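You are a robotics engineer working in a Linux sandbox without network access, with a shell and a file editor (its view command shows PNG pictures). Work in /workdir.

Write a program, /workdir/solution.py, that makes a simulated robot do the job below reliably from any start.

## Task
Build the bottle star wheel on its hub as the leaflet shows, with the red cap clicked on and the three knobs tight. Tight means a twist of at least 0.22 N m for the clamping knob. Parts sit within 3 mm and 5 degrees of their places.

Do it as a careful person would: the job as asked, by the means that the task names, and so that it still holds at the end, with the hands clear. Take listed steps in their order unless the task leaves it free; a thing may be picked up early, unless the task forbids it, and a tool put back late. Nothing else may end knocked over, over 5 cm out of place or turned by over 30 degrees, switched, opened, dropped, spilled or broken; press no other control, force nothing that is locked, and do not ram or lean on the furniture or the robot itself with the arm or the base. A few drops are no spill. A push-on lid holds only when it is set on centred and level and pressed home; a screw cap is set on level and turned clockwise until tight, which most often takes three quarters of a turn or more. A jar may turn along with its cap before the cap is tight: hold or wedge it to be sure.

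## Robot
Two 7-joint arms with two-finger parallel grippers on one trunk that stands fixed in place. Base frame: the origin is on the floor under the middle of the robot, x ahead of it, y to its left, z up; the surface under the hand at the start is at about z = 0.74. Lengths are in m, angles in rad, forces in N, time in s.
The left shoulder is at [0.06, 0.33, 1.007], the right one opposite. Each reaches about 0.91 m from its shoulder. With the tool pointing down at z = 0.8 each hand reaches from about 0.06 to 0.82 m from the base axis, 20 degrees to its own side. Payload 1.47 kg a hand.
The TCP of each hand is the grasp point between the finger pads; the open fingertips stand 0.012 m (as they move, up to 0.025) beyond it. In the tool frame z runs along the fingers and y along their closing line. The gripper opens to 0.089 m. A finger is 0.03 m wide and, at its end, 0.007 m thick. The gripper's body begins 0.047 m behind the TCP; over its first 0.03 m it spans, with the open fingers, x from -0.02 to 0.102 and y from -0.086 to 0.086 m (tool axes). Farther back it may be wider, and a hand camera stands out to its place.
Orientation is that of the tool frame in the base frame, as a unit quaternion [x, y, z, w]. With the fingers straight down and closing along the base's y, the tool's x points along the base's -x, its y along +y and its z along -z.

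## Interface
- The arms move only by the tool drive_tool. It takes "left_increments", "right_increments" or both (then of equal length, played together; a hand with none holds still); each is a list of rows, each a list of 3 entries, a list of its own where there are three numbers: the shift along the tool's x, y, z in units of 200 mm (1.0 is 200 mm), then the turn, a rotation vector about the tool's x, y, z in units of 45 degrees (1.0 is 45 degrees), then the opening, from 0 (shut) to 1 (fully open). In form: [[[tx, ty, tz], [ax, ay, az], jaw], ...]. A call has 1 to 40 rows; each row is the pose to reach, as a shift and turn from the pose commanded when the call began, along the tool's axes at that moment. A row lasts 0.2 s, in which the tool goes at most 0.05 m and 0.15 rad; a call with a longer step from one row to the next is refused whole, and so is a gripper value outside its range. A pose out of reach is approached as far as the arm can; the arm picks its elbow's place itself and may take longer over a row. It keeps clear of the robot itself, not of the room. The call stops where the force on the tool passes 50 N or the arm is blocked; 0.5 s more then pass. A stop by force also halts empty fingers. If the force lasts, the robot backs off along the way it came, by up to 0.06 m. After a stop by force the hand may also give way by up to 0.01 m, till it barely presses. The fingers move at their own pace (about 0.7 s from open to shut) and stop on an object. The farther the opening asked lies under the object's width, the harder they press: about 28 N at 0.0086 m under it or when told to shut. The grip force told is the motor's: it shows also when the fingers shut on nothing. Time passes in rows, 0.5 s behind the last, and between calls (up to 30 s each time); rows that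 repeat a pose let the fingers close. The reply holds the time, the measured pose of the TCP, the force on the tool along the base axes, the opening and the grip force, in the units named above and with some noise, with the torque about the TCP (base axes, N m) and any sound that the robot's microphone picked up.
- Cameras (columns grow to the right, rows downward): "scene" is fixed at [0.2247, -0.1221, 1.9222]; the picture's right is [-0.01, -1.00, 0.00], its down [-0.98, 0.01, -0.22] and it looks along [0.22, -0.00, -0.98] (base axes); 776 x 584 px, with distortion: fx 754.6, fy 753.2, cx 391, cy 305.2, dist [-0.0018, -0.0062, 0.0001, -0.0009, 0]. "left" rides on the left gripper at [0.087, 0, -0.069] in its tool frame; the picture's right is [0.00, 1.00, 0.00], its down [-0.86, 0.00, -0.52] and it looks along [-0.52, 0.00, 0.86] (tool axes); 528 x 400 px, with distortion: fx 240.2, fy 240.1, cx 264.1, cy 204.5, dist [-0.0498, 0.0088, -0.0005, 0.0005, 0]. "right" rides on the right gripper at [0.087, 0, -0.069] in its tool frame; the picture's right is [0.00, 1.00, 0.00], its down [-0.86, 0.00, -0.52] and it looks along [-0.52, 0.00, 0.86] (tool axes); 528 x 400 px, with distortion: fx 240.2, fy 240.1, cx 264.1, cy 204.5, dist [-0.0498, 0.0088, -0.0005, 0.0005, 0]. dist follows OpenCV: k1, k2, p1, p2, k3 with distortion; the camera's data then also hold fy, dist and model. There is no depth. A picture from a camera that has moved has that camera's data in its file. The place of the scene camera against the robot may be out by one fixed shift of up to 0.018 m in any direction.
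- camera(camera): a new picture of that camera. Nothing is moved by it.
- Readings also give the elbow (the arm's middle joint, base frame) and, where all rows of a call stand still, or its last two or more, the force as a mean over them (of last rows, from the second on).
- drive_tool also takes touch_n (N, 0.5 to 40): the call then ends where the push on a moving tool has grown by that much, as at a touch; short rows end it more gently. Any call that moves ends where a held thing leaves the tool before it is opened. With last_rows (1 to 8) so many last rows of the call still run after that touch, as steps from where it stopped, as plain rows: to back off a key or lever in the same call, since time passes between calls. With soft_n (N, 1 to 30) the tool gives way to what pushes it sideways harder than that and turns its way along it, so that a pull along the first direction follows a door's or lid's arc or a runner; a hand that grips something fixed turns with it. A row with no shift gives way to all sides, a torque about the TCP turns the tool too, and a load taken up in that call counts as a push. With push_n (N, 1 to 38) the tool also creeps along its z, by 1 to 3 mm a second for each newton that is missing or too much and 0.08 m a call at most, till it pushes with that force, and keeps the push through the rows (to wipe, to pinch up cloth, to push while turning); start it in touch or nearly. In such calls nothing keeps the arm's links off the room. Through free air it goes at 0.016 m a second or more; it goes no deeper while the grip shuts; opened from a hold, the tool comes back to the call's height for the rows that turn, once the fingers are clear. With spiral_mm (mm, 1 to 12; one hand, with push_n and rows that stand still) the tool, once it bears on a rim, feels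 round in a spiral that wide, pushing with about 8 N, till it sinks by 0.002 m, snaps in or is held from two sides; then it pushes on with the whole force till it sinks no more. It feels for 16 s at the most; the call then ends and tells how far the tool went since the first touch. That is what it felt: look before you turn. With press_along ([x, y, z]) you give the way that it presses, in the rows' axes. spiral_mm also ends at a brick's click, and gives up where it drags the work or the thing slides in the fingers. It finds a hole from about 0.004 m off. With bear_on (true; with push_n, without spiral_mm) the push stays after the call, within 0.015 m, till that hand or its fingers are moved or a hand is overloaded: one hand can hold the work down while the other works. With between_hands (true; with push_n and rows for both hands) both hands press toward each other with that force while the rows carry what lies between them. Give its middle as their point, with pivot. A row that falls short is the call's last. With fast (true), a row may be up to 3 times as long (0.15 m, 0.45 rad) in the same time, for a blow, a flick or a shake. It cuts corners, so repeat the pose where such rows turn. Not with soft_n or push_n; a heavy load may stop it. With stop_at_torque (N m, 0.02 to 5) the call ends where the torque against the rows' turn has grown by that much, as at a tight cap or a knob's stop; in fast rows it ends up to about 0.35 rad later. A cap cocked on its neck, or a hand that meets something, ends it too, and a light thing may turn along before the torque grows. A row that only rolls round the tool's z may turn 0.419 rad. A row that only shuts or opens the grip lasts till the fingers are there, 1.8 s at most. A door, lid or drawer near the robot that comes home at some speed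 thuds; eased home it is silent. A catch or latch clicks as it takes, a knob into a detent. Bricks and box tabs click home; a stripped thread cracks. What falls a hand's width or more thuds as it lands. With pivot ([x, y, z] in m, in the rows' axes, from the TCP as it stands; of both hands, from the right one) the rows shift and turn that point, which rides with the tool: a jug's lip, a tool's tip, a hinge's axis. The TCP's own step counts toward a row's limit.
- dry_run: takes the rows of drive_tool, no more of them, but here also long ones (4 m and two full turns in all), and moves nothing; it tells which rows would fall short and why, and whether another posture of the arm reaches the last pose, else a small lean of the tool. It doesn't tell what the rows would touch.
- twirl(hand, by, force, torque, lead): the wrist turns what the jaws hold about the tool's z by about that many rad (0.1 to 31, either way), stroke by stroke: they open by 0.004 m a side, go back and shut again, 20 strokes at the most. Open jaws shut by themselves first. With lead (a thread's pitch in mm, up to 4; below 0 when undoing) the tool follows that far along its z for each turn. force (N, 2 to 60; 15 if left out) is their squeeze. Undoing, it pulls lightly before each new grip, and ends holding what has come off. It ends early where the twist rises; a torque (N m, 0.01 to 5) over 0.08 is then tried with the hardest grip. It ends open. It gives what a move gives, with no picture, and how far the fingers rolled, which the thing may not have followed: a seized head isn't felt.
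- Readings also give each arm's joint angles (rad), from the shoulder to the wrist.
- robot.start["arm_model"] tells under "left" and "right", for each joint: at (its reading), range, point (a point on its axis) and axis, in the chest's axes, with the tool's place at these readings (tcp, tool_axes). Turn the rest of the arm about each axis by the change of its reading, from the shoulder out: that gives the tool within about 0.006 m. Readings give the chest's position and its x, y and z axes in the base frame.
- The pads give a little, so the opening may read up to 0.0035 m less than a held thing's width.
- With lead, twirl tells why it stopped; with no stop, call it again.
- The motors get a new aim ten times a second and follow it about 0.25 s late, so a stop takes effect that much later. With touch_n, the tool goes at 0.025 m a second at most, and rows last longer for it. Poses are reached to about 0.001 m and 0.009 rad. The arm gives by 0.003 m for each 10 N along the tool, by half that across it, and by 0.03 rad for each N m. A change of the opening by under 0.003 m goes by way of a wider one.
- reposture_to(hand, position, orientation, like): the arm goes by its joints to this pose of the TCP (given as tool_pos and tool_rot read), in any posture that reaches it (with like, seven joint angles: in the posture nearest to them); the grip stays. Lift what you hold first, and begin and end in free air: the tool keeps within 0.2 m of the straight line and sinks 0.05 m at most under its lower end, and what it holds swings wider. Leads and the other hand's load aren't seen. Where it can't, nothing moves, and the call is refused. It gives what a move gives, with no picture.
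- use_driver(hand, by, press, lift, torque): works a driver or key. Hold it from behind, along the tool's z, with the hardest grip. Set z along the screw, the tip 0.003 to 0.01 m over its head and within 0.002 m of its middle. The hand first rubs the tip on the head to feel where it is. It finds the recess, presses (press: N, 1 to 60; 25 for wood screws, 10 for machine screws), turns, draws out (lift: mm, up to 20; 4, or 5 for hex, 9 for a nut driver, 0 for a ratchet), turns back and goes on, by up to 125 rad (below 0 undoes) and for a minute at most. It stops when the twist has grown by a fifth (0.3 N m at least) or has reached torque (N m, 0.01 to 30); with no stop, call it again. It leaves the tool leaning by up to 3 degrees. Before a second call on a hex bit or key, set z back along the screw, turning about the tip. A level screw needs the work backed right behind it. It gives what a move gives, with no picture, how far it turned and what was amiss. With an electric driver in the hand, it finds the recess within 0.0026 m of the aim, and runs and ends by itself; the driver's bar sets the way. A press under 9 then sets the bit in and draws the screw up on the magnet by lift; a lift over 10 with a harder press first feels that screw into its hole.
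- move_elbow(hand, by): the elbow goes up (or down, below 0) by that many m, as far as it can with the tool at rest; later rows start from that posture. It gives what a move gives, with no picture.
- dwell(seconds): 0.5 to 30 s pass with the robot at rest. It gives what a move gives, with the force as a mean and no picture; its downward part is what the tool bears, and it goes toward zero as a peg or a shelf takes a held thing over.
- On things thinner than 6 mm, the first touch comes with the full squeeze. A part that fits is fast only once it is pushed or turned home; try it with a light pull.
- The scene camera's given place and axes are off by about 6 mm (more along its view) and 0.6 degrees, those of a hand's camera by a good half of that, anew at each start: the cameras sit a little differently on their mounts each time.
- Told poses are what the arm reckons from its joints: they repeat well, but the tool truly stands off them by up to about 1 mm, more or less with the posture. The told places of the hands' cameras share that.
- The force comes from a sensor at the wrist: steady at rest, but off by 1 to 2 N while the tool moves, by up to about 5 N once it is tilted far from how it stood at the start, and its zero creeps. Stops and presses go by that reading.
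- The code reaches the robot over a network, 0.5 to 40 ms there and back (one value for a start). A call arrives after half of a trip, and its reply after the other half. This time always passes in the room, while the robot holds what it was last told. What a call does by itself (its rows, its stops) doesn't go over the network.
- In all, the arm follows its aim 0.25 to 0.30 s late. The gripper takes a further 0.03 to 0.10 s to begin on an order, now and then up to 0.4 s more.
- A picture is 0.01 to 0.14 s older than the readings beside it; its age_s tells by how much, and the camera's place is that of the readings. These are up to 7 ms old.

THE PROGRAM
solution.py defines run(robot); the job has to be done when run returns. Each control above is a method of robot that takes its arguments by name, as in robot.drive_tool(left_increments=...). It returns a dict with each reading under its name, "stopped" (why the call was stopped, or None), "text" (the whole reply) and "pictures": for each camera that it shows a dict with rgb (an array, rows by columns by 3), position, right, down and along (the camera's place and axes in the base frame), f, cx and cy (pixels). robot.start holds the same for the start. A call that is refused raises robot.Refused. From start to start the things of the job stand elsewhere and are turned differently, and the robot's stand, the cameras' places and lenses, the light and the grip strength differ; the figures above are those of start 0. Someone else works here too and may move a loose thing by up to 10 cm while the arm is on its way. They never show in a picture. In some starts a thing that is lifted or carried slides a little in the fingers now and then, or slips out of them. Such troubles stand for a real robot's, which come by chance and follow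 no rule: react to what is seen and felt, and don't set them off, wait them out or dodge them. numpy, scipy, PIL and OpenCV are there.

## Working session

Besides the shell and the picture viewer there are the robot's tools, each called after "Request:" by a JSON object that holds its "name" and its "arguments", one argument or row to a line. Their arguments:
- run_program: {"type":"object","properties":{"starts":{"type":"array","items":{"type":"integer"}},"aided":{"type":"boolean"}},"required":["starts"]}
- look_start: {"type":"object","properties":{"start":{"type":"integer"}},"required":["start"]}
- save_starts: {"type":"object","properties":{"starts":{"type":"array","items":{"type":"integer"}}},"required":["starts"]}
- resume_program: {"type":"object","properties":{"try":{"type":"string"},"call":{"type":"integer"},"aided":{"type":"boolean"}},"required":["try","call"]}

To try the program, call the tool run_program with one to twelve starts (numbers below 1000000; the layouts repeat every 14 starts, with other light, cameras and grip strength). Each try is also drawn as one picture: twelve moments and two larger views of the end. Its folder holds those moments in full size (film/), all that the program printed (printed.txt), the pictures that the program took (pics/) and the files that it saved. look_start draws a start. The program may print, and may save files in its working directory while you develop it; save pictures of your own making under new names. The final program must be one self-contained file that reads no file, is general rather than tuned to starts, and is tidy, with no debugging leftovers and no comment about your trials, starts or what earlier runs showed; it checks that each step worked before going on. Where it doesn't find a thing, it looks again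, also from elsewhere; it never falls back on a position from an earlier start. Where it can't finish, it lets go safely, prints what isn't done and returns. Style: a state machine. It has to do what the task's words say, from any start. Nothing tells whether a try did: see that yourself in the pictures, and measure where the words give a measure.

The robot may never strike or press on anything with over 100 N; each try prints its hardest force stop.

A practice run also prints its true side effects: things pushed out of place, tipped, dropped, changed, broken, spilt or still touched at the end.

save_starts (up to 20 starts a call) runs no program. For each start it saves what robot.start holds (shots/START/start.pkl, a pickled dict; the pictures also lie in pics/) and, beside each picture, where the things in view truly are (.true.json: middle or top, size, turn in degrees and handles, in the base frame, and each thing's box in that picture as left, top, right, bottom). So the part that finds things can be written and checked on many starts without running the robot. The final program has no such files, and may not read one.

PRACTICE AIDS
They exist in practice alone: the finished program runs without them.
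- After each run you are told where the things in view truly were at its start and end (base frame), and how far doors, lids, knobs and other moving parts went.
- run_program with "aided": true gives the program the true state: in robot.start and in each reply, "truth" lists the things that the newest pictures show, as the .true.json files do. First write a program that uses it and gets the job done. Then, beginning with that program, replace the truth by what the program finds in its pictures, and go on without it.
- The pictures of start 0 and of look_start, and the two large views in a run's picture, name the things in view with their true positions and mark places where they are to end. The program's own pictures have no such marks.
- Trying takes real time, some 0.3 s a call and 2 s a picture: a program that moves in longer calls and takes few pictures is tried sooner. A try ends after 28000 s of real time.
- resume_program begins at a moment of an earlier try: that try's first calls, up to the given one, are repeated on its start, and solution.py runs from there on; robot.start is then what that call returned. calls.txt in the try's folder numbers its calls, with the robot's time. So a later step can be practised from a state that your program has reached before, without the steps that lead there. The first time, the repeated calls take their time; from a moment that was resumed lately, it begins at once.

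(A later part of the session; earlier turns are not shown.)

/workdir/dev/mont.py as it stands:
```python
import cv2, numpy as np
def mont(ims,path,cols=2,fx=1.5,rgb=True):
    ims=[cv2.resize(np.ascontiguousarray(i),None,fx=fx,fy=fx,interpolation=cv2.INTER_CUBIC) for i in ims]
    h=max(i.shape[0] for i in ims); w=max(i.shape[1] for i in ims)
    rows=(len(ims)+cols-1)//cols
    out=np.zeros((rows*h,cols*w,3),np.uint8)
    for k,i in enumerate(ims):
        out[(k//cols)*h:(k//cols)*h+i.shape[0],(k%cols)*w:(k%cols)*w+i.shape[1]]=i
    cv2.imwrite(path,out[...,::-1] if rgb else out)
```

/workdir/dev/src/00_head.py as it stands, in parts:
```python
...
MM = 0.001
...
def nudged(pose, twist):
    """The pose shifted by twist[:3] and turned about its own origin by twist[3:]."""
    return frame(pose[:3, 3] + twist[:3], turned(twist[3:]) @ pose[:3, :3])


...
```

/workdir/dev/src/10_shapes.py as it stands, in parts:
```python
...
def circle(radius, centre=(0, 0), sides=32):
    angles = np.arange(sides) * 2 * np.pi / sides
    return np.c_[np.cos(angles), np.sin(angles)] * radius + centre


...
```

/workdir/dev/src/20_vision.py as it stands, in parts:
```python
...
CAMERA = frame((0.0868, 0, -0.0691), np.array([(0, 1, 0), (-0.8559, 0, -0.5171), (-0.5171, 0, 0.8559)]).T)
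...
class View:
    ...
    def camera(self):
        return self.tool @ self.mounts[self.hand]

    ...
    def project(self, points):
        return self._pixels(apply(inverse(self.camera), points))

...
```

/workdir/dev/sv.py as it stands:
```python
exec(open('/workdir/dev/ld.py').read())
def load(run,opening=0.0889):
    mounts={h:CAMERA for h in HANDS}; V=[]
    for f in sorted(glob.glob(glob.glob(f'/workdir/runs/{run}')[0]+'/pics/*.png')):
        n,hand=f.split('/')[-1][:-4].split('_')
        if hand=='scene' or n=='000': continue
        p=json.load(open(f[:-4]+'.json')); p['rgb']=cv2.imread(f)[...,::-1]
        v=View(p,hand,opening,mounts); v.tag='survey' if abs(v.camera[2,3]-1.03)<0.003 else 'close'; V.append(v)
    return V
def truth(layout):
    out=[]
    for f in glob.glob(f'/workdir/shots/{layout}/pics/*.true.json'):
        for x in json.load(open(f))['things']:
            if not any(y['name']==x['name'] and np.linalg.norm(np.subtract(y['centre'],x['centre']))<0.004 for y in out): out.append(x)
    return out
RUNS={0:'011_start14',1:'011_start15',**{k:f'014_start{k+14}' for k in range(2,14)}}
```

View /workdir/view/a.png

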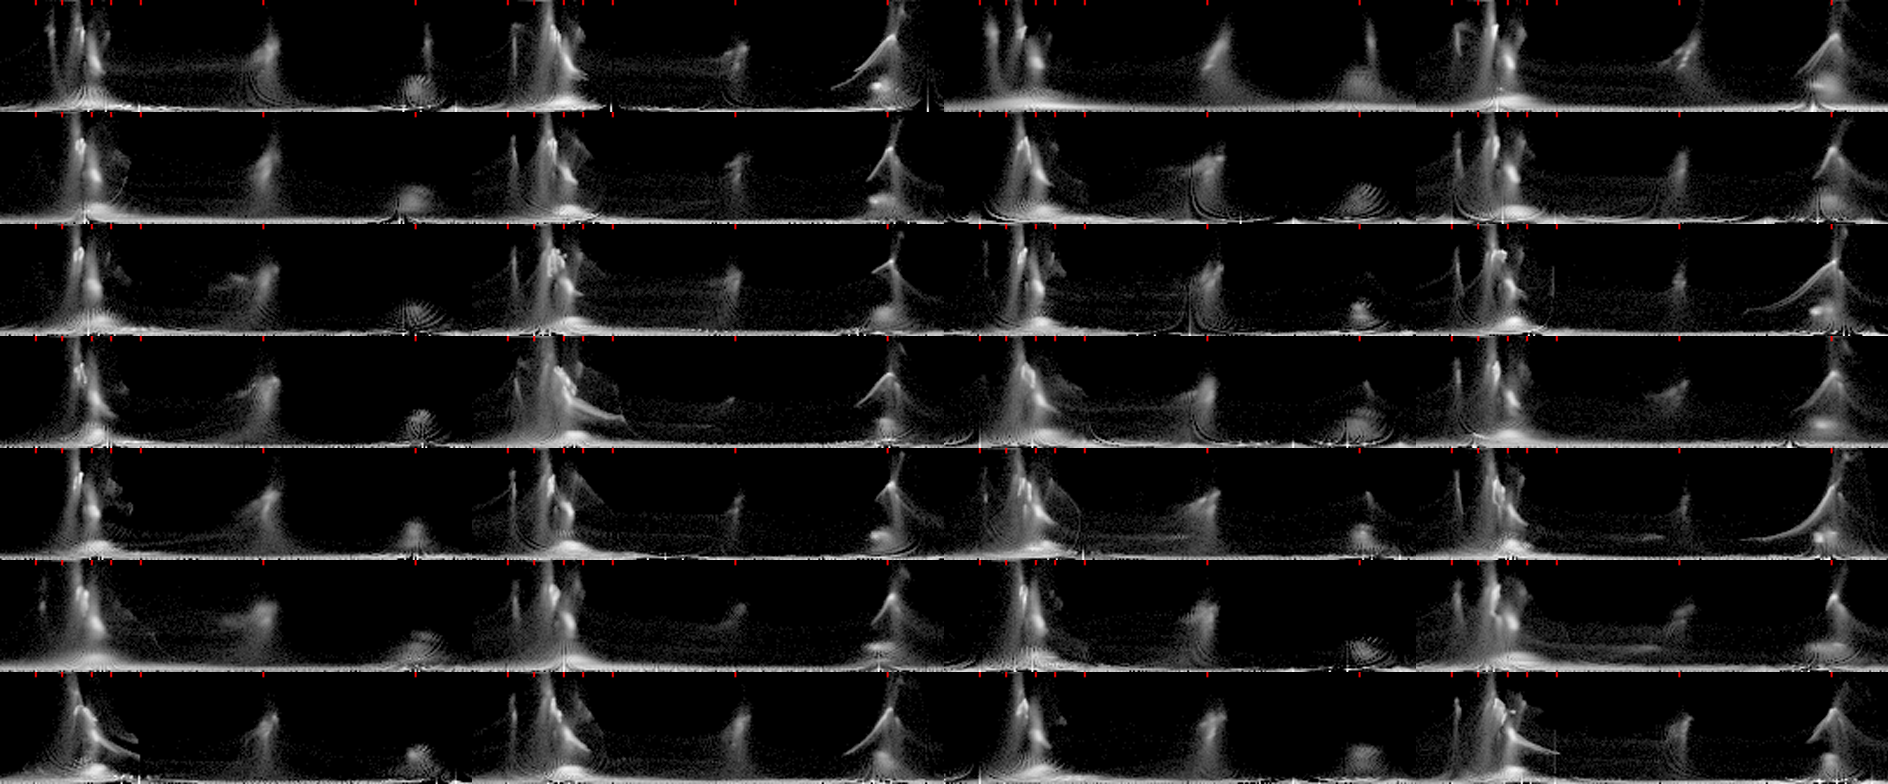

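```bash
cd /workdir; cat >> dev/ld.py <<'EOF'
def rectify(v,x0,x1,y0,y1,z,mmpx=0.5,grid=0.01):
    xs=np.arange(x1,x0,-mmpx*MM); ys=np.arange(y1,y0,-mmpx*MM)
    P=np.stack(np.broadcast_arrays(xs[:,None],ys[None,:],z),-1); px=v.project(P).astype(np.float32)
    im=cv2.remap(v.rgb,px,None,cv2.INTER_CUBIC)
    if grid:
        for x in np.arange(np.ceil(x0/grid),x1/grid)*grid:
            for y in np.arange(np.ceil(y0/grid),y1/grid)*grid:
                big=abs(x/0.05-round(x/0.05))<1e-6 and abs(y/0.05-round(y/0.05))<1e-6
                cv2.circle(im,(int(round((y1-y)/mmpx/MM)),int(round((x1-x)/mmpx/MM))),2 if big else 0,(0,255,255) if big else (0,0,255),-1)
    return im
EOF
python3 - <<'EOF'
exec(open('/workdir/dev/sv.py').read())
V=load(RUNS[0]); M=V[0].mounts
M['left']=nudged(CAMERA,np.array([-0.13,-2.48,-1.72,2.22,-0.03,2.45])*1e-3); M['right']=nudged(CAMERA,np.array([5.14,4.44,0.4,-3.22,1.26,0.53])*1e-3)
print([(i,v.hand,v.camera[:3,3]) for i,v in enumerate(V)][:5])
ims=[rectify(V[i],0.29,0.43,0.09,0.33,z,0.4) for z in (0.744,0.758,0.762) for i in (1,2,3)]
mont(ims,'view/a.png',3,1)
EOF
```

```text
[(0, 'left', array([0.25, 0.55, 1.03])), (1, 'left', array([0.25, 0.35, 1.03])), (2, 'left', array([0.25, 0.15, 1.03])), (3, 'left', array([0.48, 0.15, 1.03])), (4, 'left', array([0.48, 0.55, 1.03]))]
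```

View /workdir/view/a.png

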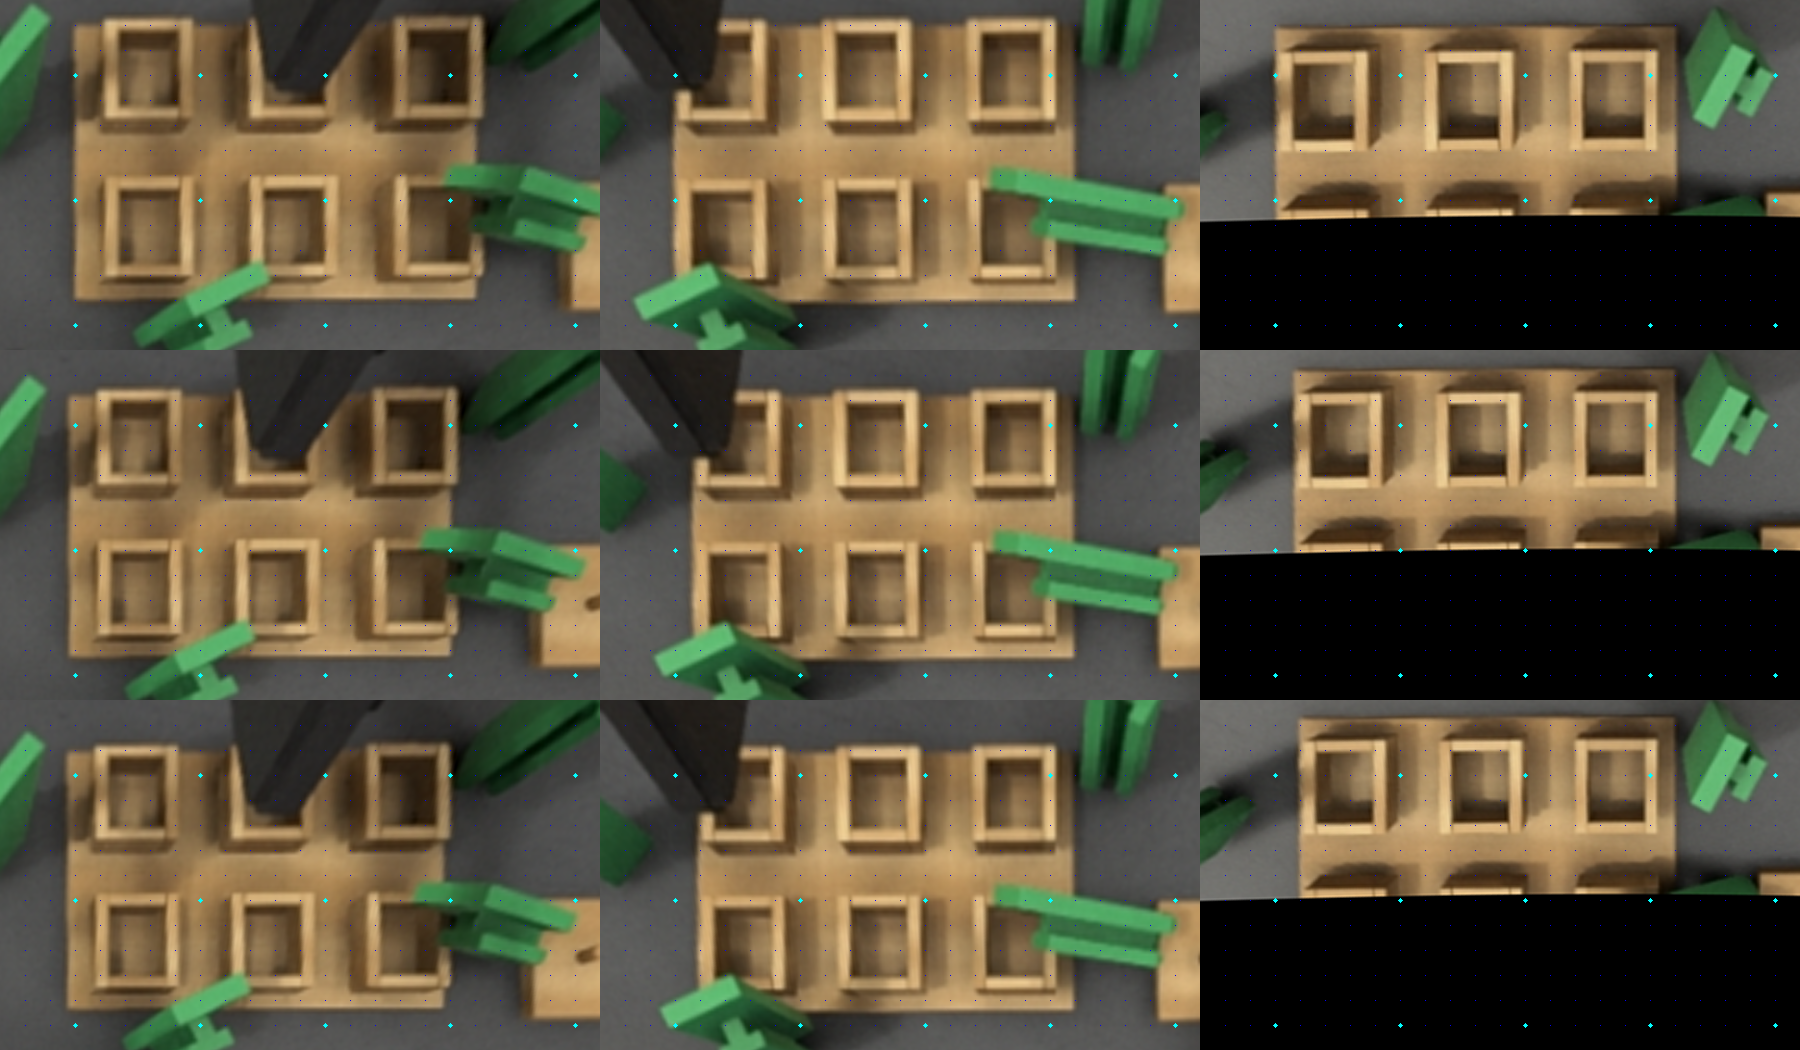

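```bash
cd /workdir; ls dev dev/src; wc -l dev/src/* dev/*.py; cat dev/mk.sh
```

```text
dev:
base0.py
base1.py
e1.py
e2.py
e3.py
e4.py
kin0.py
ld.py
m1.py
measure_models.py
mk.sh
mont.py
mounts0.pkl
rect.py
shapefit.py
src
sv.py
t1.py
t2.py
t3.py
t4.py
tb.py

dev/src:
00_head.py
10_shapes.py
20_vision.py
30_arm.py
   88 dev/src/00_head.py
  173 dev/src/10_shapes.py
  246 dev/src/20_vision.py
  159 dev/src/30_arm.py
   42 dev/base0.py
   10 dev/base1.py
   29 dev/e1.py
   62 dev/e2.py
   24 dev/e3.py
   16 dev/e4.py
   22 dev/kin0.py
   32 dev/ld.py
   17 dev/m1.py
   30 dev/measure_models.py
    9 dev/mont.py
   17 dev/rect.py
   29 dev/shapefit.py
   16 dev/sv.py
   26 dev/t1.py
   22 dev/t2.py
   32 dev/t3.py
   45 dev/t4.py
   47 dev/tb.py
 1193 total
#!/bin/bash
cd /workdir; cat dev/src/*.py "$@" > solution.py; python3 -m py_compile solution.py && echo built $(wc -l < solution.py)
```

```bash
cd /workdir; cat dev/src/00_head.py dev/src/10_shapes.py dev/src/20_vision.py
```

```text
"""Builds the bottle star wheel on its hub, in the order of the leaflet.

Every part is a stack of prisms.  The hand cameras fit these models to the edges in
their pictures; a planner picks grips that are clear of everything seen; a state
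machine fetches each part, stands it upright if need be, fits it and checks it.
"""
import cv2
import numpy as np
from scipy import ndimage
from scipy.spatial.transform import Rotation

MM = 0.001
DEG = np.pi / 180
UP = np.array([0.0, 0.0, 1.0])
HANDS = ("left", "right")


class Trouble(Exception):
    """A step did not go as planned; the state machine looks again and retries."""


# ---------------------------------------------------------------- poses (4 x 4)

def frame(position=(0, 0, 0), axes=None):
    pose = np.eye(4)
    pose[:3, 3] = position
    if axes is not None:
        pose[:3, :3] = axes
    return pose


def turned(vector):
    return cv2.Rodrigues(np.asarray(vector, float))[0]


def turn_of(axes):
    return Rotation.from_matrix(axes).as_rotvec()


def about(axis, angle):
    return frame(axes=turned(np.eye(3)["xyz".index(axis)] * angle))


def inverse(pose):
    return frame(-pose[:3, :3].T @ pose[:3, 3], pose[:3, :3].T)


def apply(pose, points):
    return np.asarray(points) @ pose[:3, :3].T + pose[:3, 3]


def shifted(pose, shift):
    return frame(pose[:3, 3] + shift, pose[:3, :3])


def nudged(pose, twist):
    """The pose shifted by twist[:3] and turned about its own origin by twist[3:]."""
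    return frame(pose[:3, 3] + twist[:3], turned(twist[3:]) @ pose[:3, :3])


def twist_to(pose, goal):
    return np.r_[goal[:3, 3] - pose[:3, 3], turn_of(goal[:3, :3] @ pose[:3, :3].T)]


def unit(vectors):
    vectors = np.asarray(vectors, float)
    return vectors / np.maximum(np.linalg.norm(vectors, axis=-1, keepdims=True), 1e-12)


def heading(pose):
    return np.arctan2(pose[1, 0], pose[0, 0])


def lean(pose):
    return np.arccos(np.clip(pose[2, 2], -1, 1))


def wrapped(angle, period=2 * np.pi):
    return (angle + period / 2) % period - period / 2


def upright(position, yaw=0.0):
    return frame(position) @ about("z", yaw)


def tool_down(position, yaw=0.0, tilt=0.0):
    """A tool pose; at yaw 0 the camera is on the robot's side, and a tilt raises it."""
    return upright(position, yaw) @ about("y", np.pi + tilt)


# ---------------------------------------------------------------- shapes

def circle(radius, centre=(0, 0), sides=32):
    angles = np.arange(sides) * 2 * np.pi / sides
    return np.c_[np.cos(angles), np.sin(angles)] * radius + centre


def oblong(x0, x1, y0, y1):
    return np.array([(x0, y0), (x1, y0), (x1, y1), (x0, y1)], float)


def spun(points, angle):
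    return np.asarray(points, float) @ about("z", angle)[:2, :2].T


def ring_of(count, radius):
    return circle(radius, sides=count)


class Prism:
    """An outline with holes, drawn counter-clockwise in mm and raised from z0 to z1."""

    def __init__(self, z0, z1, outline, holes=()):
        self.z0, self.z1 = z0 * MM, z1 * MM
        self.loops = [np.asarray(outline) * MM] + [np.asarray(h)[::-1] * MM for h in holes]
        low, high = self.loops[0].min(0), self.loops[0].max(0)
        self.centre = (low + high) / 2
        self.radius = np.linalg.norm(self.loops[0] - self.centre, axis=1).max()
        self.cell = max(0.2 * MM, (high - low).max() / 600)
        self.corner = low - 3 * MM
        size = np.ceil((high + 3 * MM - self.corner) / self.cell).astype(int)
        inside = np.zeros(size[::-1], np.uint8)
        cv2.fillPoly(inside, [np.round((l - self.corner) / self.cell * 16).astype(np.int32)
                              for l in self.loops], 1, shift=4)
        self.field = self.cell * (ndimage.distance_transform_edt(1 - inside)
                                  - ndimage.distance_transform_edt(inside) + inside)

    def flat_distance(self, xy):
        """Signed distance from the outline, below zero inside the material."""
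        cells = (xy - self.corner) / self.cell
        held = np.clip(cells, 0, np.array(self.field.shape[::-1]) - 1)
        index = np.rint(held).astype(int)
        return (self.field[index[..., 1], index[..., 0]]
                + np.linalg.norm(cells - held, axis=-1) * self.cell)

    def distance(self, points):
        flat = self.flat_distance(points[..., :2])
        high = np.maximum(self.z0 - points[..., 2], points[..., 2] - self.z1)
        return (np.hypot(np.maximum(flat, 0), np.maximum(high, 0))
                + np.minimum(np.maximum(flat, high), 0))

    def hides(self, points, eye):
        """Which of the points this prism hides from the eye."""
        ray = eye - points
        with np.errstate(divide="ignore", invalid="ignore"):
            ends = (np.array([self.z0 + 0.2 * MM, self.z1 - 0.2 * MM]) - points[:, 2:]) / ray[:, 2:]
            length = np.maximum(np.linalg.norm(ray[:, :2], axis=1), 1e-9)
            nearest = ((self.centre - points[:, :2]) * ray[:, :2]).sum(1) / length ** 2
            miss = np.linalg.norm(points[:, :2] + nearest[:, None] * ray[:, :2] - self.centre, axis=1)
            half = np.sqrt(self.radius ** 2 - miss ** 2) / length
            enter = np.maximum(np.maximum(ends.min(1), nearest - half), 0)
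            leave = np.minimum(np.minimum(ends.max(1), nearest + half), 1)
        hidden = enter < leave
        if hidden.any():
            along = np.linspace(enter[hidden], leave[hidden], 12, axis=1)[..., None]
            path = points[hidden, None, :2] + along * ray[hidden, None, :2]
            hidden[hidden] = self.flat_distance(path).min(1) < -0.3 * MM - self.cell / 2
        return hidden

    def walls(self, spacing):
        """Points along the outlines, with the direction and the outward normal there."""
        points, tangents = [], []
        for loop in self.loops:
            sides = np.roll(loop, -1, 0) - loop
            run = np.r_[0, np.cumsum(np.linalg.norm(sides, axis=1))]
            count = max(8, int(run[-1] / spacing))
            at = (np.arange(count) + 0.5) * run[-1] / count
            side = np.searchsorted(run, at) - 1
            tangents.append(unit(sides)[side])
            points.append(loop[side] + tangents[-1] * (at - run[side])[:, None])
        tangents = np.vstack(tangents)
        return np.vstack(points), tangents, np.c_[tangents[:, 1], -tangents[:, 0]]

    def edges(self, spacing):
        """Rows of: point, direction, the normals of the two faces, and whether it is a crease."""
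        points, tangents, normals = self.walls(spacing)
        one = np.ones(len(points))
        rows = [np.c_[points, z * one, tangents, 0 * one, 0 * points, facing * one, normals, 0 * one, one]
                for z, facing in ((self.z0, -1), (self.z1, 1))]
        count = int((self.z1 - self.z0) / spacing)
        heights = self.z0 + (np.arange(count) + 0.5) * (self.z1 - self.z0) / max(count, 1)
        for loop in self.loops:
            after = unit(np.roll(loop, -1, 0) - loop)[:, ::-1] * [1, -1]
            before = np.roll(after, 1, 0)
            crease = (after * before).sum(1) < 0.75
            one = np.ones(len(loop))
            rows += [np.c_[loop, z * one, 0 * loop, one, before, 0 * one, after, 0 * one, crease]
                     for z in heights]
        return np.vstack(rows)

    def skin(self, spacing):
        rim = self.walls(spacing)[0]
        heights = np.linspace(self.z0, self.z1, int((self.z1 - self.z0) / spacing) + 2)
        low, high = self.loops[0].min(0), self.loops[0].max(0)
        grid = np.mgrid[low[0]:high[0]:1.5 * spacing, low[1]:high[1]:1.5 * spacing].reshape(2, -1).T
        face = grid[self.flat_distance(grid) < -spacing / 2]
        return np.vstack([np.c_[rim, np.full(len(rim), z)] for z in heights]
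                         + [np.c_[face, np.full(len(face), z)] for z in (self.z0, self.z1)])


class Shape:
    """A rigid thing made of prisms; fold is its symmetry about z, 0 for a round thing."""

    def __init__(self, name, prisms, spacing, fold, colour=None):
        self.name, self.prisms, self.fold, self.colour = name, prisms, fold, colour
        edges, skin = [], []
        for prism in prisms:
            rows = prism.edges(spacing * MM)
            beside = rows[:, :3] + 0.4 * MM * (rows[:, 6:9] + rows[:, 9:12])
            flush = rows[:, :3] + 0.5 * MM * (rows[:, 6:9] - rows[:, 9:12])
            others = [p for p in prisms if p is not prism]
            buried = np.zeros(len(rows), bool)
            for other in others:
                step = other.distance(rows[:, :3] + 0.5 * MM * (rows[:, 6:9] + 2 * rows[:, 9:12]))
                buried |= (other.distance(flush) < 0) & (other.distance(beside) > 0) & (step < 1.2 * MM)
                buried |= other.distance(rows[:, :3] + 0.5 * MM * (rows[:, 9:12] - rows[:, 6:9])) < 0
            edges.append(rows[~buried])
            skin.append(prism.skin(max(2.0, spacing) * MM))
        self.edges, self.skin = np.vstack(edges), np.vstack(skin)
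        self.height = max(p.z1 for p in prisms)
        self.middle = np.array([0, 0, self.height / 2])
        self.radius = np.linalg.norm(self.skin[:, :2], axis=1).max()
        self.reach = np.linalg.norm(self.skin - self.middle, axis=1).max()

    def distance(self, points):
        return np.min([p.distance(points) for p in self.prisms], axis=0)

    def hides(self, points, eye):
        return np.any([p.hides(points, eye) for p in self.prisms], axis=0)


def plate_outline():
    angles = np.linspace(0.39, 1.205, 10)
    pocket = np.c_[117.76 - 45.23 * np.cos(angles), 45.23 * np.sin(angles)]
    half = np.vstack([[(58.9, 8.27), (65.7, 8.27), (65.7, 4.12), (72, 4.12), (72, 14.2)], pocket])
    sector = np.vstack([(half * [1, -1])[::-1], half, spun([(109.9, 0)], 30 * DEG)])
    return np.vstack([spun(sector, (30 + 60 * k) * DEG) for k in range(6)])


def knob_outline():
    angles = np.arange(48) * 2 * np.pi / 48
    return circle(1, sides=48) * (15.1 + 1.3 * np.cos(6 * angles))[:, None]


STUD_RING = 42
STUD_HOLES = [circle(3.9, centre, 16) for centre in ring_of(6, STUD_RING)]
PAD_HALF = np.array([(9.8, 12.7), (2.3, 12.7), (2.3, 3.6), (-4.6, 3.6), (-4.6, 7.9), (-10.5, 7.9)])

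HUB = Shape("hub", [Prism(0, 9, oblong(-74.2, 74.2, -74.2, 74.2)), Prism(23, 34.5, circle(67.5, sides=64)),
                    Prism(34.5, 109.2, circle(11.8)), Prism(109.2, 118.5, circle(7.4))]
            + [Prism(34.5, 110, circle(3.7, centre, 16)) for centre in ring_of(3, STUD_RING)], 2.5, 1)
PLATE = Shape("star plate", [Prism(0.8, 12, plate_outline(), [circle(12.2)] + STUD_HOLES)], 2.5, 6, "orange")
SPACER = Shape("spacer", [Prism(0.5, 29.5, circle(9.8), [circle(4.3, sides=16)])], 1.2, 0)
PAD = Shape("pad", [Prism(2, 54, np.vstack([PAD_HALF, (PAD_HALF * [1, -1])[::-1]])),
                    Prism(54, 70, oblong(2.3, 9.8, -12.7, 12.7))], 1.5, 1, "green")
DISC = Shape("clamp disc", [Prism(0.3, 5.3, circle(67.6, sides=64), [circle(12.5)] + STUD_HOLES),
                            Prism(5.3, 19, circle(19.4), [circle(12.5)])], 2.5, 6, "blue")
CAP = Shape("red cap", [Prism(0.4, 15.6, circle(14.6))], 1.5, 0, "red")
WASHER = Shape("washer", [Prism(0, 2.6, circle(10.6), [circle(4.8, sides=16)])], 1.2, 0, "brass")
KNOB = Shape("knob", [Prism(0.3, 27.1, circle(7.7, sides=24), [circle(4.3, sides=16)]),
                      Prism(27.1, 40, knob_outline())], 1.2, 6)


# ---------------------------------------------------------------- pictures

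CAMERA = frame((0.0868, 0, -0.0691), np.array([(0, 1, 0), (-0.8559, 0, -0.5171), (-0.5171, 0, 0.8559)]).T)
CHROMA = 2.0      # weight of a step in colour against a step in brightness
HUES = {"green": (-0.91, -0.42), "orange": (0.76, -0.65), "blue": (-0.55, 0.84),
        "red": (0.95, -0.31), "brass": (0.45, -0.89), "wood": (0.60, -0.80)}


def fingertip(opening):
    """How far the fingertips stand beyond the TCP."""
    return np.sqrt(0.055 ** 2 - (opening / 2 - 0.009) ** 2) - 0.030


def gripper_boxes(opening):
    """The hand as boxes along the tool's axes: rows of middle and half size, fingers first."""
    tip, inner = fingertip(opening), opening / 2
    boxes = []
    for side in (1, -1):
        for width, y0, y1, z0, z1 in ((0.0155, 0, 0.007, -0.011, 0), (0.016, 0, 0.014, -0.046, -0.011),
                                      (0.014, 0.002, 0.024, -0.058, -0.044), (0.009, 0, 0.038, -0.070, -0.054),
                                      (0.009, 0, 0.048, -0.095, -0.064)):
            boxes.append((0, side * (inner + (y0 + y1) / 2), tip + (z0 + z1) / 2, width, (y1 - y0) / 2, (z1 - z0) / 2))
    boxes += [(0, 0, -0.061, 0.026, 0.052, 0.015), (0, 0, -0.13, 0.038, 0.054, 0.055),
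              (0, 0, -0.24, 0.05, 0.05, 0.06), (-0.045, 0, -0.098, 0.012, 0.02, 0.02),
              (0.088, 0, -0.08, 0.018, 0.014, 0.016), (0.055, 0, -0.105, 0.02, 0.006, 0.018)]
    return np.array(boxes)


class View:
    """One picture of a hand camera, with the pose that the tool had."""

    def __init__(self, picture, hand, opening, mounts):
        self.hand, self.opening, self.mounts = hand, opening, mounts
        axes = np.array([picture["right"], picture["down"], picture["along"]]).T
        self.tool = frame(picture["position"], Rotation.from_matrix(axes).as_matrix()) @ inverse(CAMERA)
        self.focal = np.array([picture["f"], picture.get("fy", picture["f"])])
        self.centre = np.array([picture["cx"], picture["cy"]])
        self.lens = np.asarray(picture.get("dist", np.zeros(5)), float)
        self.rgb = np.ascontiguousarray(picture["rgb"])
        self.size = np.array(self.rgb.shape[1::-1])
        tones = cv2.cvtColor(self.rgb, cv2.COLOR_RGB2YCrCb).astype(np.float32)
        tones[..., 1:] = (tones[..., 1:] - 128) * CHROMA
        self.tones = cv2.GaussianBlur(tones, (0, 0), 0.7)
        self.clear = self._clear_of_hand()

    @property
    def camera(self):
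        return self.tool @ self.mounts[self.hand]

    def _pixels(self, local):
        depth = np.maximum(local[..., 2], 1e-3)
        x, y = np.clip(local[..., 0] / depth, -2, 2), np.clip(local[..., 1] / depth, -2, 2)
        k1, k2, p1, p2, k3 = self.lens
        r2 = x * x + y * y
        gain = 1 + r2 * (k1 + r2 * (k2 + r2 * k3))
        bent = np.stack([x * gain + 2 * p1 * x * y + p2 * (r2 + 2 * x * x),
                         y * gain + p1 * (r2 + 2 * y * y) + 2 * p2 * x * y], -1)
        return bent * self.focal + self.centre

    def project(self, points):
        return self._pixels(apply(inverse(self.camera), points))

    def rays(self, pixels):
        matrix = np.array([(self.focal[0], 0, self.centre[0]), (0, self.focal[1], self.centre[1]), (0, 0, 1)])
        flat = cv2.undistortPoints(np.asarray(pixels, float).reshape(-1, 1, 2), matrix, self.lens)[:, 0]
        return np.c_[flat, np.ones(len(flat))] @ self.camera[:3, :3].T

    def at_height(self, pixels, height):
        rays, eye = self.rays(pixels), self.camera[:3, 3]
        return eye + rays * (height - eye[2]) / np.minimum(rays[:, 2:], -1e-3)

    def _clear_of_hand(self):
        clear = np.ones(self.size[::-1], np.uint8)
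        signs = np.array([(x, y, z) for x in (-1, 1) for y in (-1, 1) for z in (-1, 1)])
        for box in gripper_boxes(self.opening)[:11]:
            corners = apply(inverse(self.mounts[self.hand]), box[:3] + signs * (box[3:] + 1 * MM))
            hull = cv2.convexHull(self._pixels(corners).astype(np.int32))
            cv2.fillConvexPoly(clear, hull, 0)
        clear[[0, -1]] = 0
        clear[:, [0, -1]] = 0
        return cv2.erode(clear, np.ones((5, 5), np.uint8))

    def sample(self, image, pixels, how=cv2.INTER_LINEAR):
        flat = pixels.reshape(-1, 2).astype(np.float32)
        rows = np.zeros((-(-len(flat) // 1024) * 1024 or 1024, 2), np.float32)
        rows[:len(flat)] = flat
        values = cv2.remap(image, rows.reshape(-1, 1024, 2), None, how, borderMode=cv2.BORDER_REPLICATE)
        return values.reshape(-1, *image.shape[2:])[:len(flat)].reshape(*pixels.shape[:-1], *image.shape[2:])

    def sees(self, pixels):
        return self.sample(self.clear, pixels, cv2.INTER_NEAREST) > 0


# ---------------------------------------------------------------- fitting a model to edges

def hidden_by(things, points, eye):
    """Which points are hidden from the eye by any of the (shape, pose) pairs."""
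    hidden = np.zeros(len(points), bool)
    if not len(points):
        return hidden
    target = points.mean(0)
    spread = np.linalg.norm(points - target, axis=1).max()
    for shape, pose in things:
        offset, ray = apply(pose, shape.middle) - target, eye - target
        share = np.clip(offset @ ray / (ray @ ray), 0, 1)
        if np.linalg.norm(offset - share * ray) < shape.reach + spread:
            back = inverse(pose)
            hidden |= shape.hides(apply(back, points), apply(back, eye))
    return hidden


class Outline:
    """The edges of a shape that show in a view, and the steps in the picture near each."""

    def __init__(self, shape, pose, view, others, reach):
        self.view = view
        eye = apply(inverse(pose), view.camera[:3, 3])
        rows = shape.edges
        sight = unit(eye - rows[:, :3])
        first, second = (rows[:, 6:9] * sight).sum(1), (rows[:, 9:12] * sight).sum(1)
        rim = first * second < 0
        showing = rim | ((rows[:, 12] > 0) & (np.minimum(first, second) > 0.12))
        rows, rim, sight = rows[showing], rim[showing], sight[showing]
        outward = unit(rows[:, 6:9] + rows[:, 9:12])
        showing = ~shape.hides(rows[:, :3] + 0.1 * MM * outward, eye)
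        self.expected = showing.sum()
        points = apply(pose, rows[:, :3])
        pixels = view.project(points)
        along = view.project(apply(pose, rows[:, :3] + MM * rows[:, 3:6])) - pixels
        across = view.project(apply(pose, rows[:, :3] + MM * outward)) - pixels
        scale = view.focal[0] * MM / np.linalg.norm(eye)
        showing &= view.sees(pixels) & (np.linalg.norm(along, axis=1) > 0.25 * scale)
        showing[showing] = ~hidden_by(others, points[showing], view.camera[:3, 3])
        along = unit(along[showing])
        normals = np.c_[along[:, 1], -along[:, 0]]
        self.normals = normals * np.where((normals * across[showing]).sum(1) < 0, -1, 1)[:, None]
        self.points, self.pixels = rows[showing, :3], pixels[showing]
        side = unit(np.cross(rows[showing, 3:6], sight[showing]))
        side *= np.sign((side * outward[showing]).sum(1))[:, None]
        beyond = self.points + side * 2.0 * MM / scale - 0.3 * sight[showing] * np.linalg.norm(eye)
        self.border = rim[showing] & ~shape.hides(beyond, eye)
        self._find_steps(along, shape.colour, reach)

    def _find_steps(self, along, colour, reach):
        """The three best steps across each edge: their offsets in pixels and their strengths."""
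        offsets = np.arange(-reach - 1.5, reach + 1.6, 0.5)
        line = self.pixels[:, None] + offsets[:, None] * self.normals[:, None]
        tones = sum(self.view.sample(self.view.tones, line + k * along[:, None]) for k in (-1, 0, 1)) / 3
        change = (tones[:, 2:] - tones[:, :-2])
        level = np.sqrt((tones[..., 0].mean(1, keepdims=True) + 10) / 100)
        strength = np.linalg.norm(change, axis=2) / level
        if colour:
            fading = -(change[..., 1:] @ np.array(HUES[colour])) / level
            leaving = strength * np.clip(fading / 2.5, 0, 1)
            strength = np.where(self.border[:, None], leaving, strength)
        strength *= self.view.sees(line[:, 1:-1])
        left, middle, right = strength[:, :-2], strength[:, 1:-1], strength[:, 2:]
        peaks = np.where((middle > left) & (middle >= right), middle, 0)
        best = np.argsort(-peaks, axis=1)[:, :3]
        left, middle, right, self.strengths = (np.take_along_axis(a, best, 1) for a in (left, middle, right, peaks))
        self.offsets = offsets[2:-2][best] + 0.25 * (left - right) / np.minimum(left - 2 * middle + right, -1e-6)

    def match(self, pose, width):
        """Residual in pixels and weight of each edge point at this pose."""
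        moved = ((self.view.project(apply(pose, self.points)) - self.pixels) * self.normals).sum(1)
        residuals = self.offsets - moved[:, None]
        quality = np.clip((self.strengths - 2.0) / 8.0, 0, 1) * (1 + 0.3 * np.clip(self.strengths / 40, 0, 1)) / 1.3
        weights = quality / (1 + (residuals / width) ** 2) ** 2
        best = weights.argmax(1)[:, None]
        return np.take_along_axis(residuals, best, 1)[:, 0], np.take_along_axis(weights, best, 1)[:, 0]

    def slopes(self, pose):
        """Pixels across each edge per metre that its point moves."""
        camera = self.view.camera
        local = apply(inverse(camera) @ pose, self.points)
        depth = local[:, 2:]
        flat = np.c_[self.normals, -(self.normals * local[:, :2] / depth).sum(1)]
        return flat * self.view.focal[0] / depth @ camera[:3, :3].T

    def equations(self, pose, width):
        """Normal equations for the twist of the shape, with the arm's own doubt worked in."""
        residuals, weights = self.match(pose, width)
        slopes = self.slopes(pose)
        jacobian = np.c_[slopes, np.cross(self.points @ pose[:3, :3].T, slopes)]
        weights = weights / (1 + weights.sum() / 150) / 0.4 ** 2
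        matrix = jacobian.T @ (jacobian * weights[:, None])
        soften = np.linalg.inv(np.eye(6) + matrix * np.array([0.15 * MM] * 3 + [0.001] * 3) ** 2)
        return soften @ matrix, soften @ jacobian.T @ (residuals * weights)


def doubt(shift, tilt, spin=None, height=None):
    """How firmly a fit is tied to its first pose, from spreads in mm and degrees."""
    spreads = [shift * MM, shift * MM, (height or shift) * MM, tilt * DEG, tilt * DEG, (spin or tilt) * DEG]
    return np.diag(1 / np.array(spreads) ** 2)


def fit(shape, pose, views, others=(), prior=None, reaches=(6, 3, 2)):
    """Refines a pose on the edges in the views; gives the pose and the share of edges found."""
    start = pose
    prior = doubt(15, 20) if prior is None else prior
    for reach in reaches:
        outlines = [Outline(shape, pose, view, others, reach) for view in views]
        outlines = [o for o in outlines if len(o.points) > 5]
        for width in (reach, reach * 0.6, reach * 0.4, reach * 0.4):
            matrix, vector = prior.copy(), prior @ twist_to(pose, start)
            for outline in outlines:
                part = outline.equations(pose, width)
                matrix, vector = matrix + part[0], vector + part[1]
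            pose = nudged(pose, np.linalg.solve(matrix, vector))
    return pose, agreement(outlines, pose)


def agreement(outlines, pose):
    weights = [o.match(pose, 1.5)[1] for o in outlines]
    return sum(w.sum() for w in weights) / (sum(len(w) for w in weights) + 10)


def calibrate(shape, pose, views, others=()):
    """Finds how the cameras really sit on the hands from views of one thing at rest."""
    mounts = views[0].mounts
    hands = sorted({view.hand for view in views})
    size = 6 + 6 * len(hands)
    for reach in (9, 6, 3, 2, 2):
        outlines = [Outline(shape, pose, view, others, reach) for view in views]
        for width in (reach, reach * 0.6, reach * 0.4):
            matrix, vector = np.zeros((size, size)), np.zeros(size)
            matrix[:6, :6] = doubt(20, 20)
            for outline in outlines:
                view, k = outline.view, 6 + 6 * hands.index(outline.view.hand)
                axes, arm = view.tool[:3, :3], pose[:3, 3] - view.camera[:3, 3]
                link = np.zeros((6, size))
                link[:, :6] = np.eye(6)
                link[:3, k:k + 3] = link[3:, k + 3:k + 6] = -axes
                link[:3, k + 3:k + 6] = np.cross(arm, axes.T).T
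                part = outline.equations(pose, width)
                matrix, vector = matrix + link.T @ part[0] @ link, vector + link.T @ part[1]
            for k, hand in zip(range(6, size, 6), hands):
                matrix[k:k + 6, k:k + 6] += doubt(3, 0.4)
                vector[k:k + 6] += doubt(3, 0.4) @ twist_to(mounts[hand], CAMERA)
            step = np.linalg.solve(matrix, vector)
            pose = nudged(pose, step[:6])
            for k, hand in zip(range(6, size, 6), hands):
                mounts[hand] = nudged(mounts[hand], step[k:k + 6])
    return pose, agreement(outlines, pose)
```

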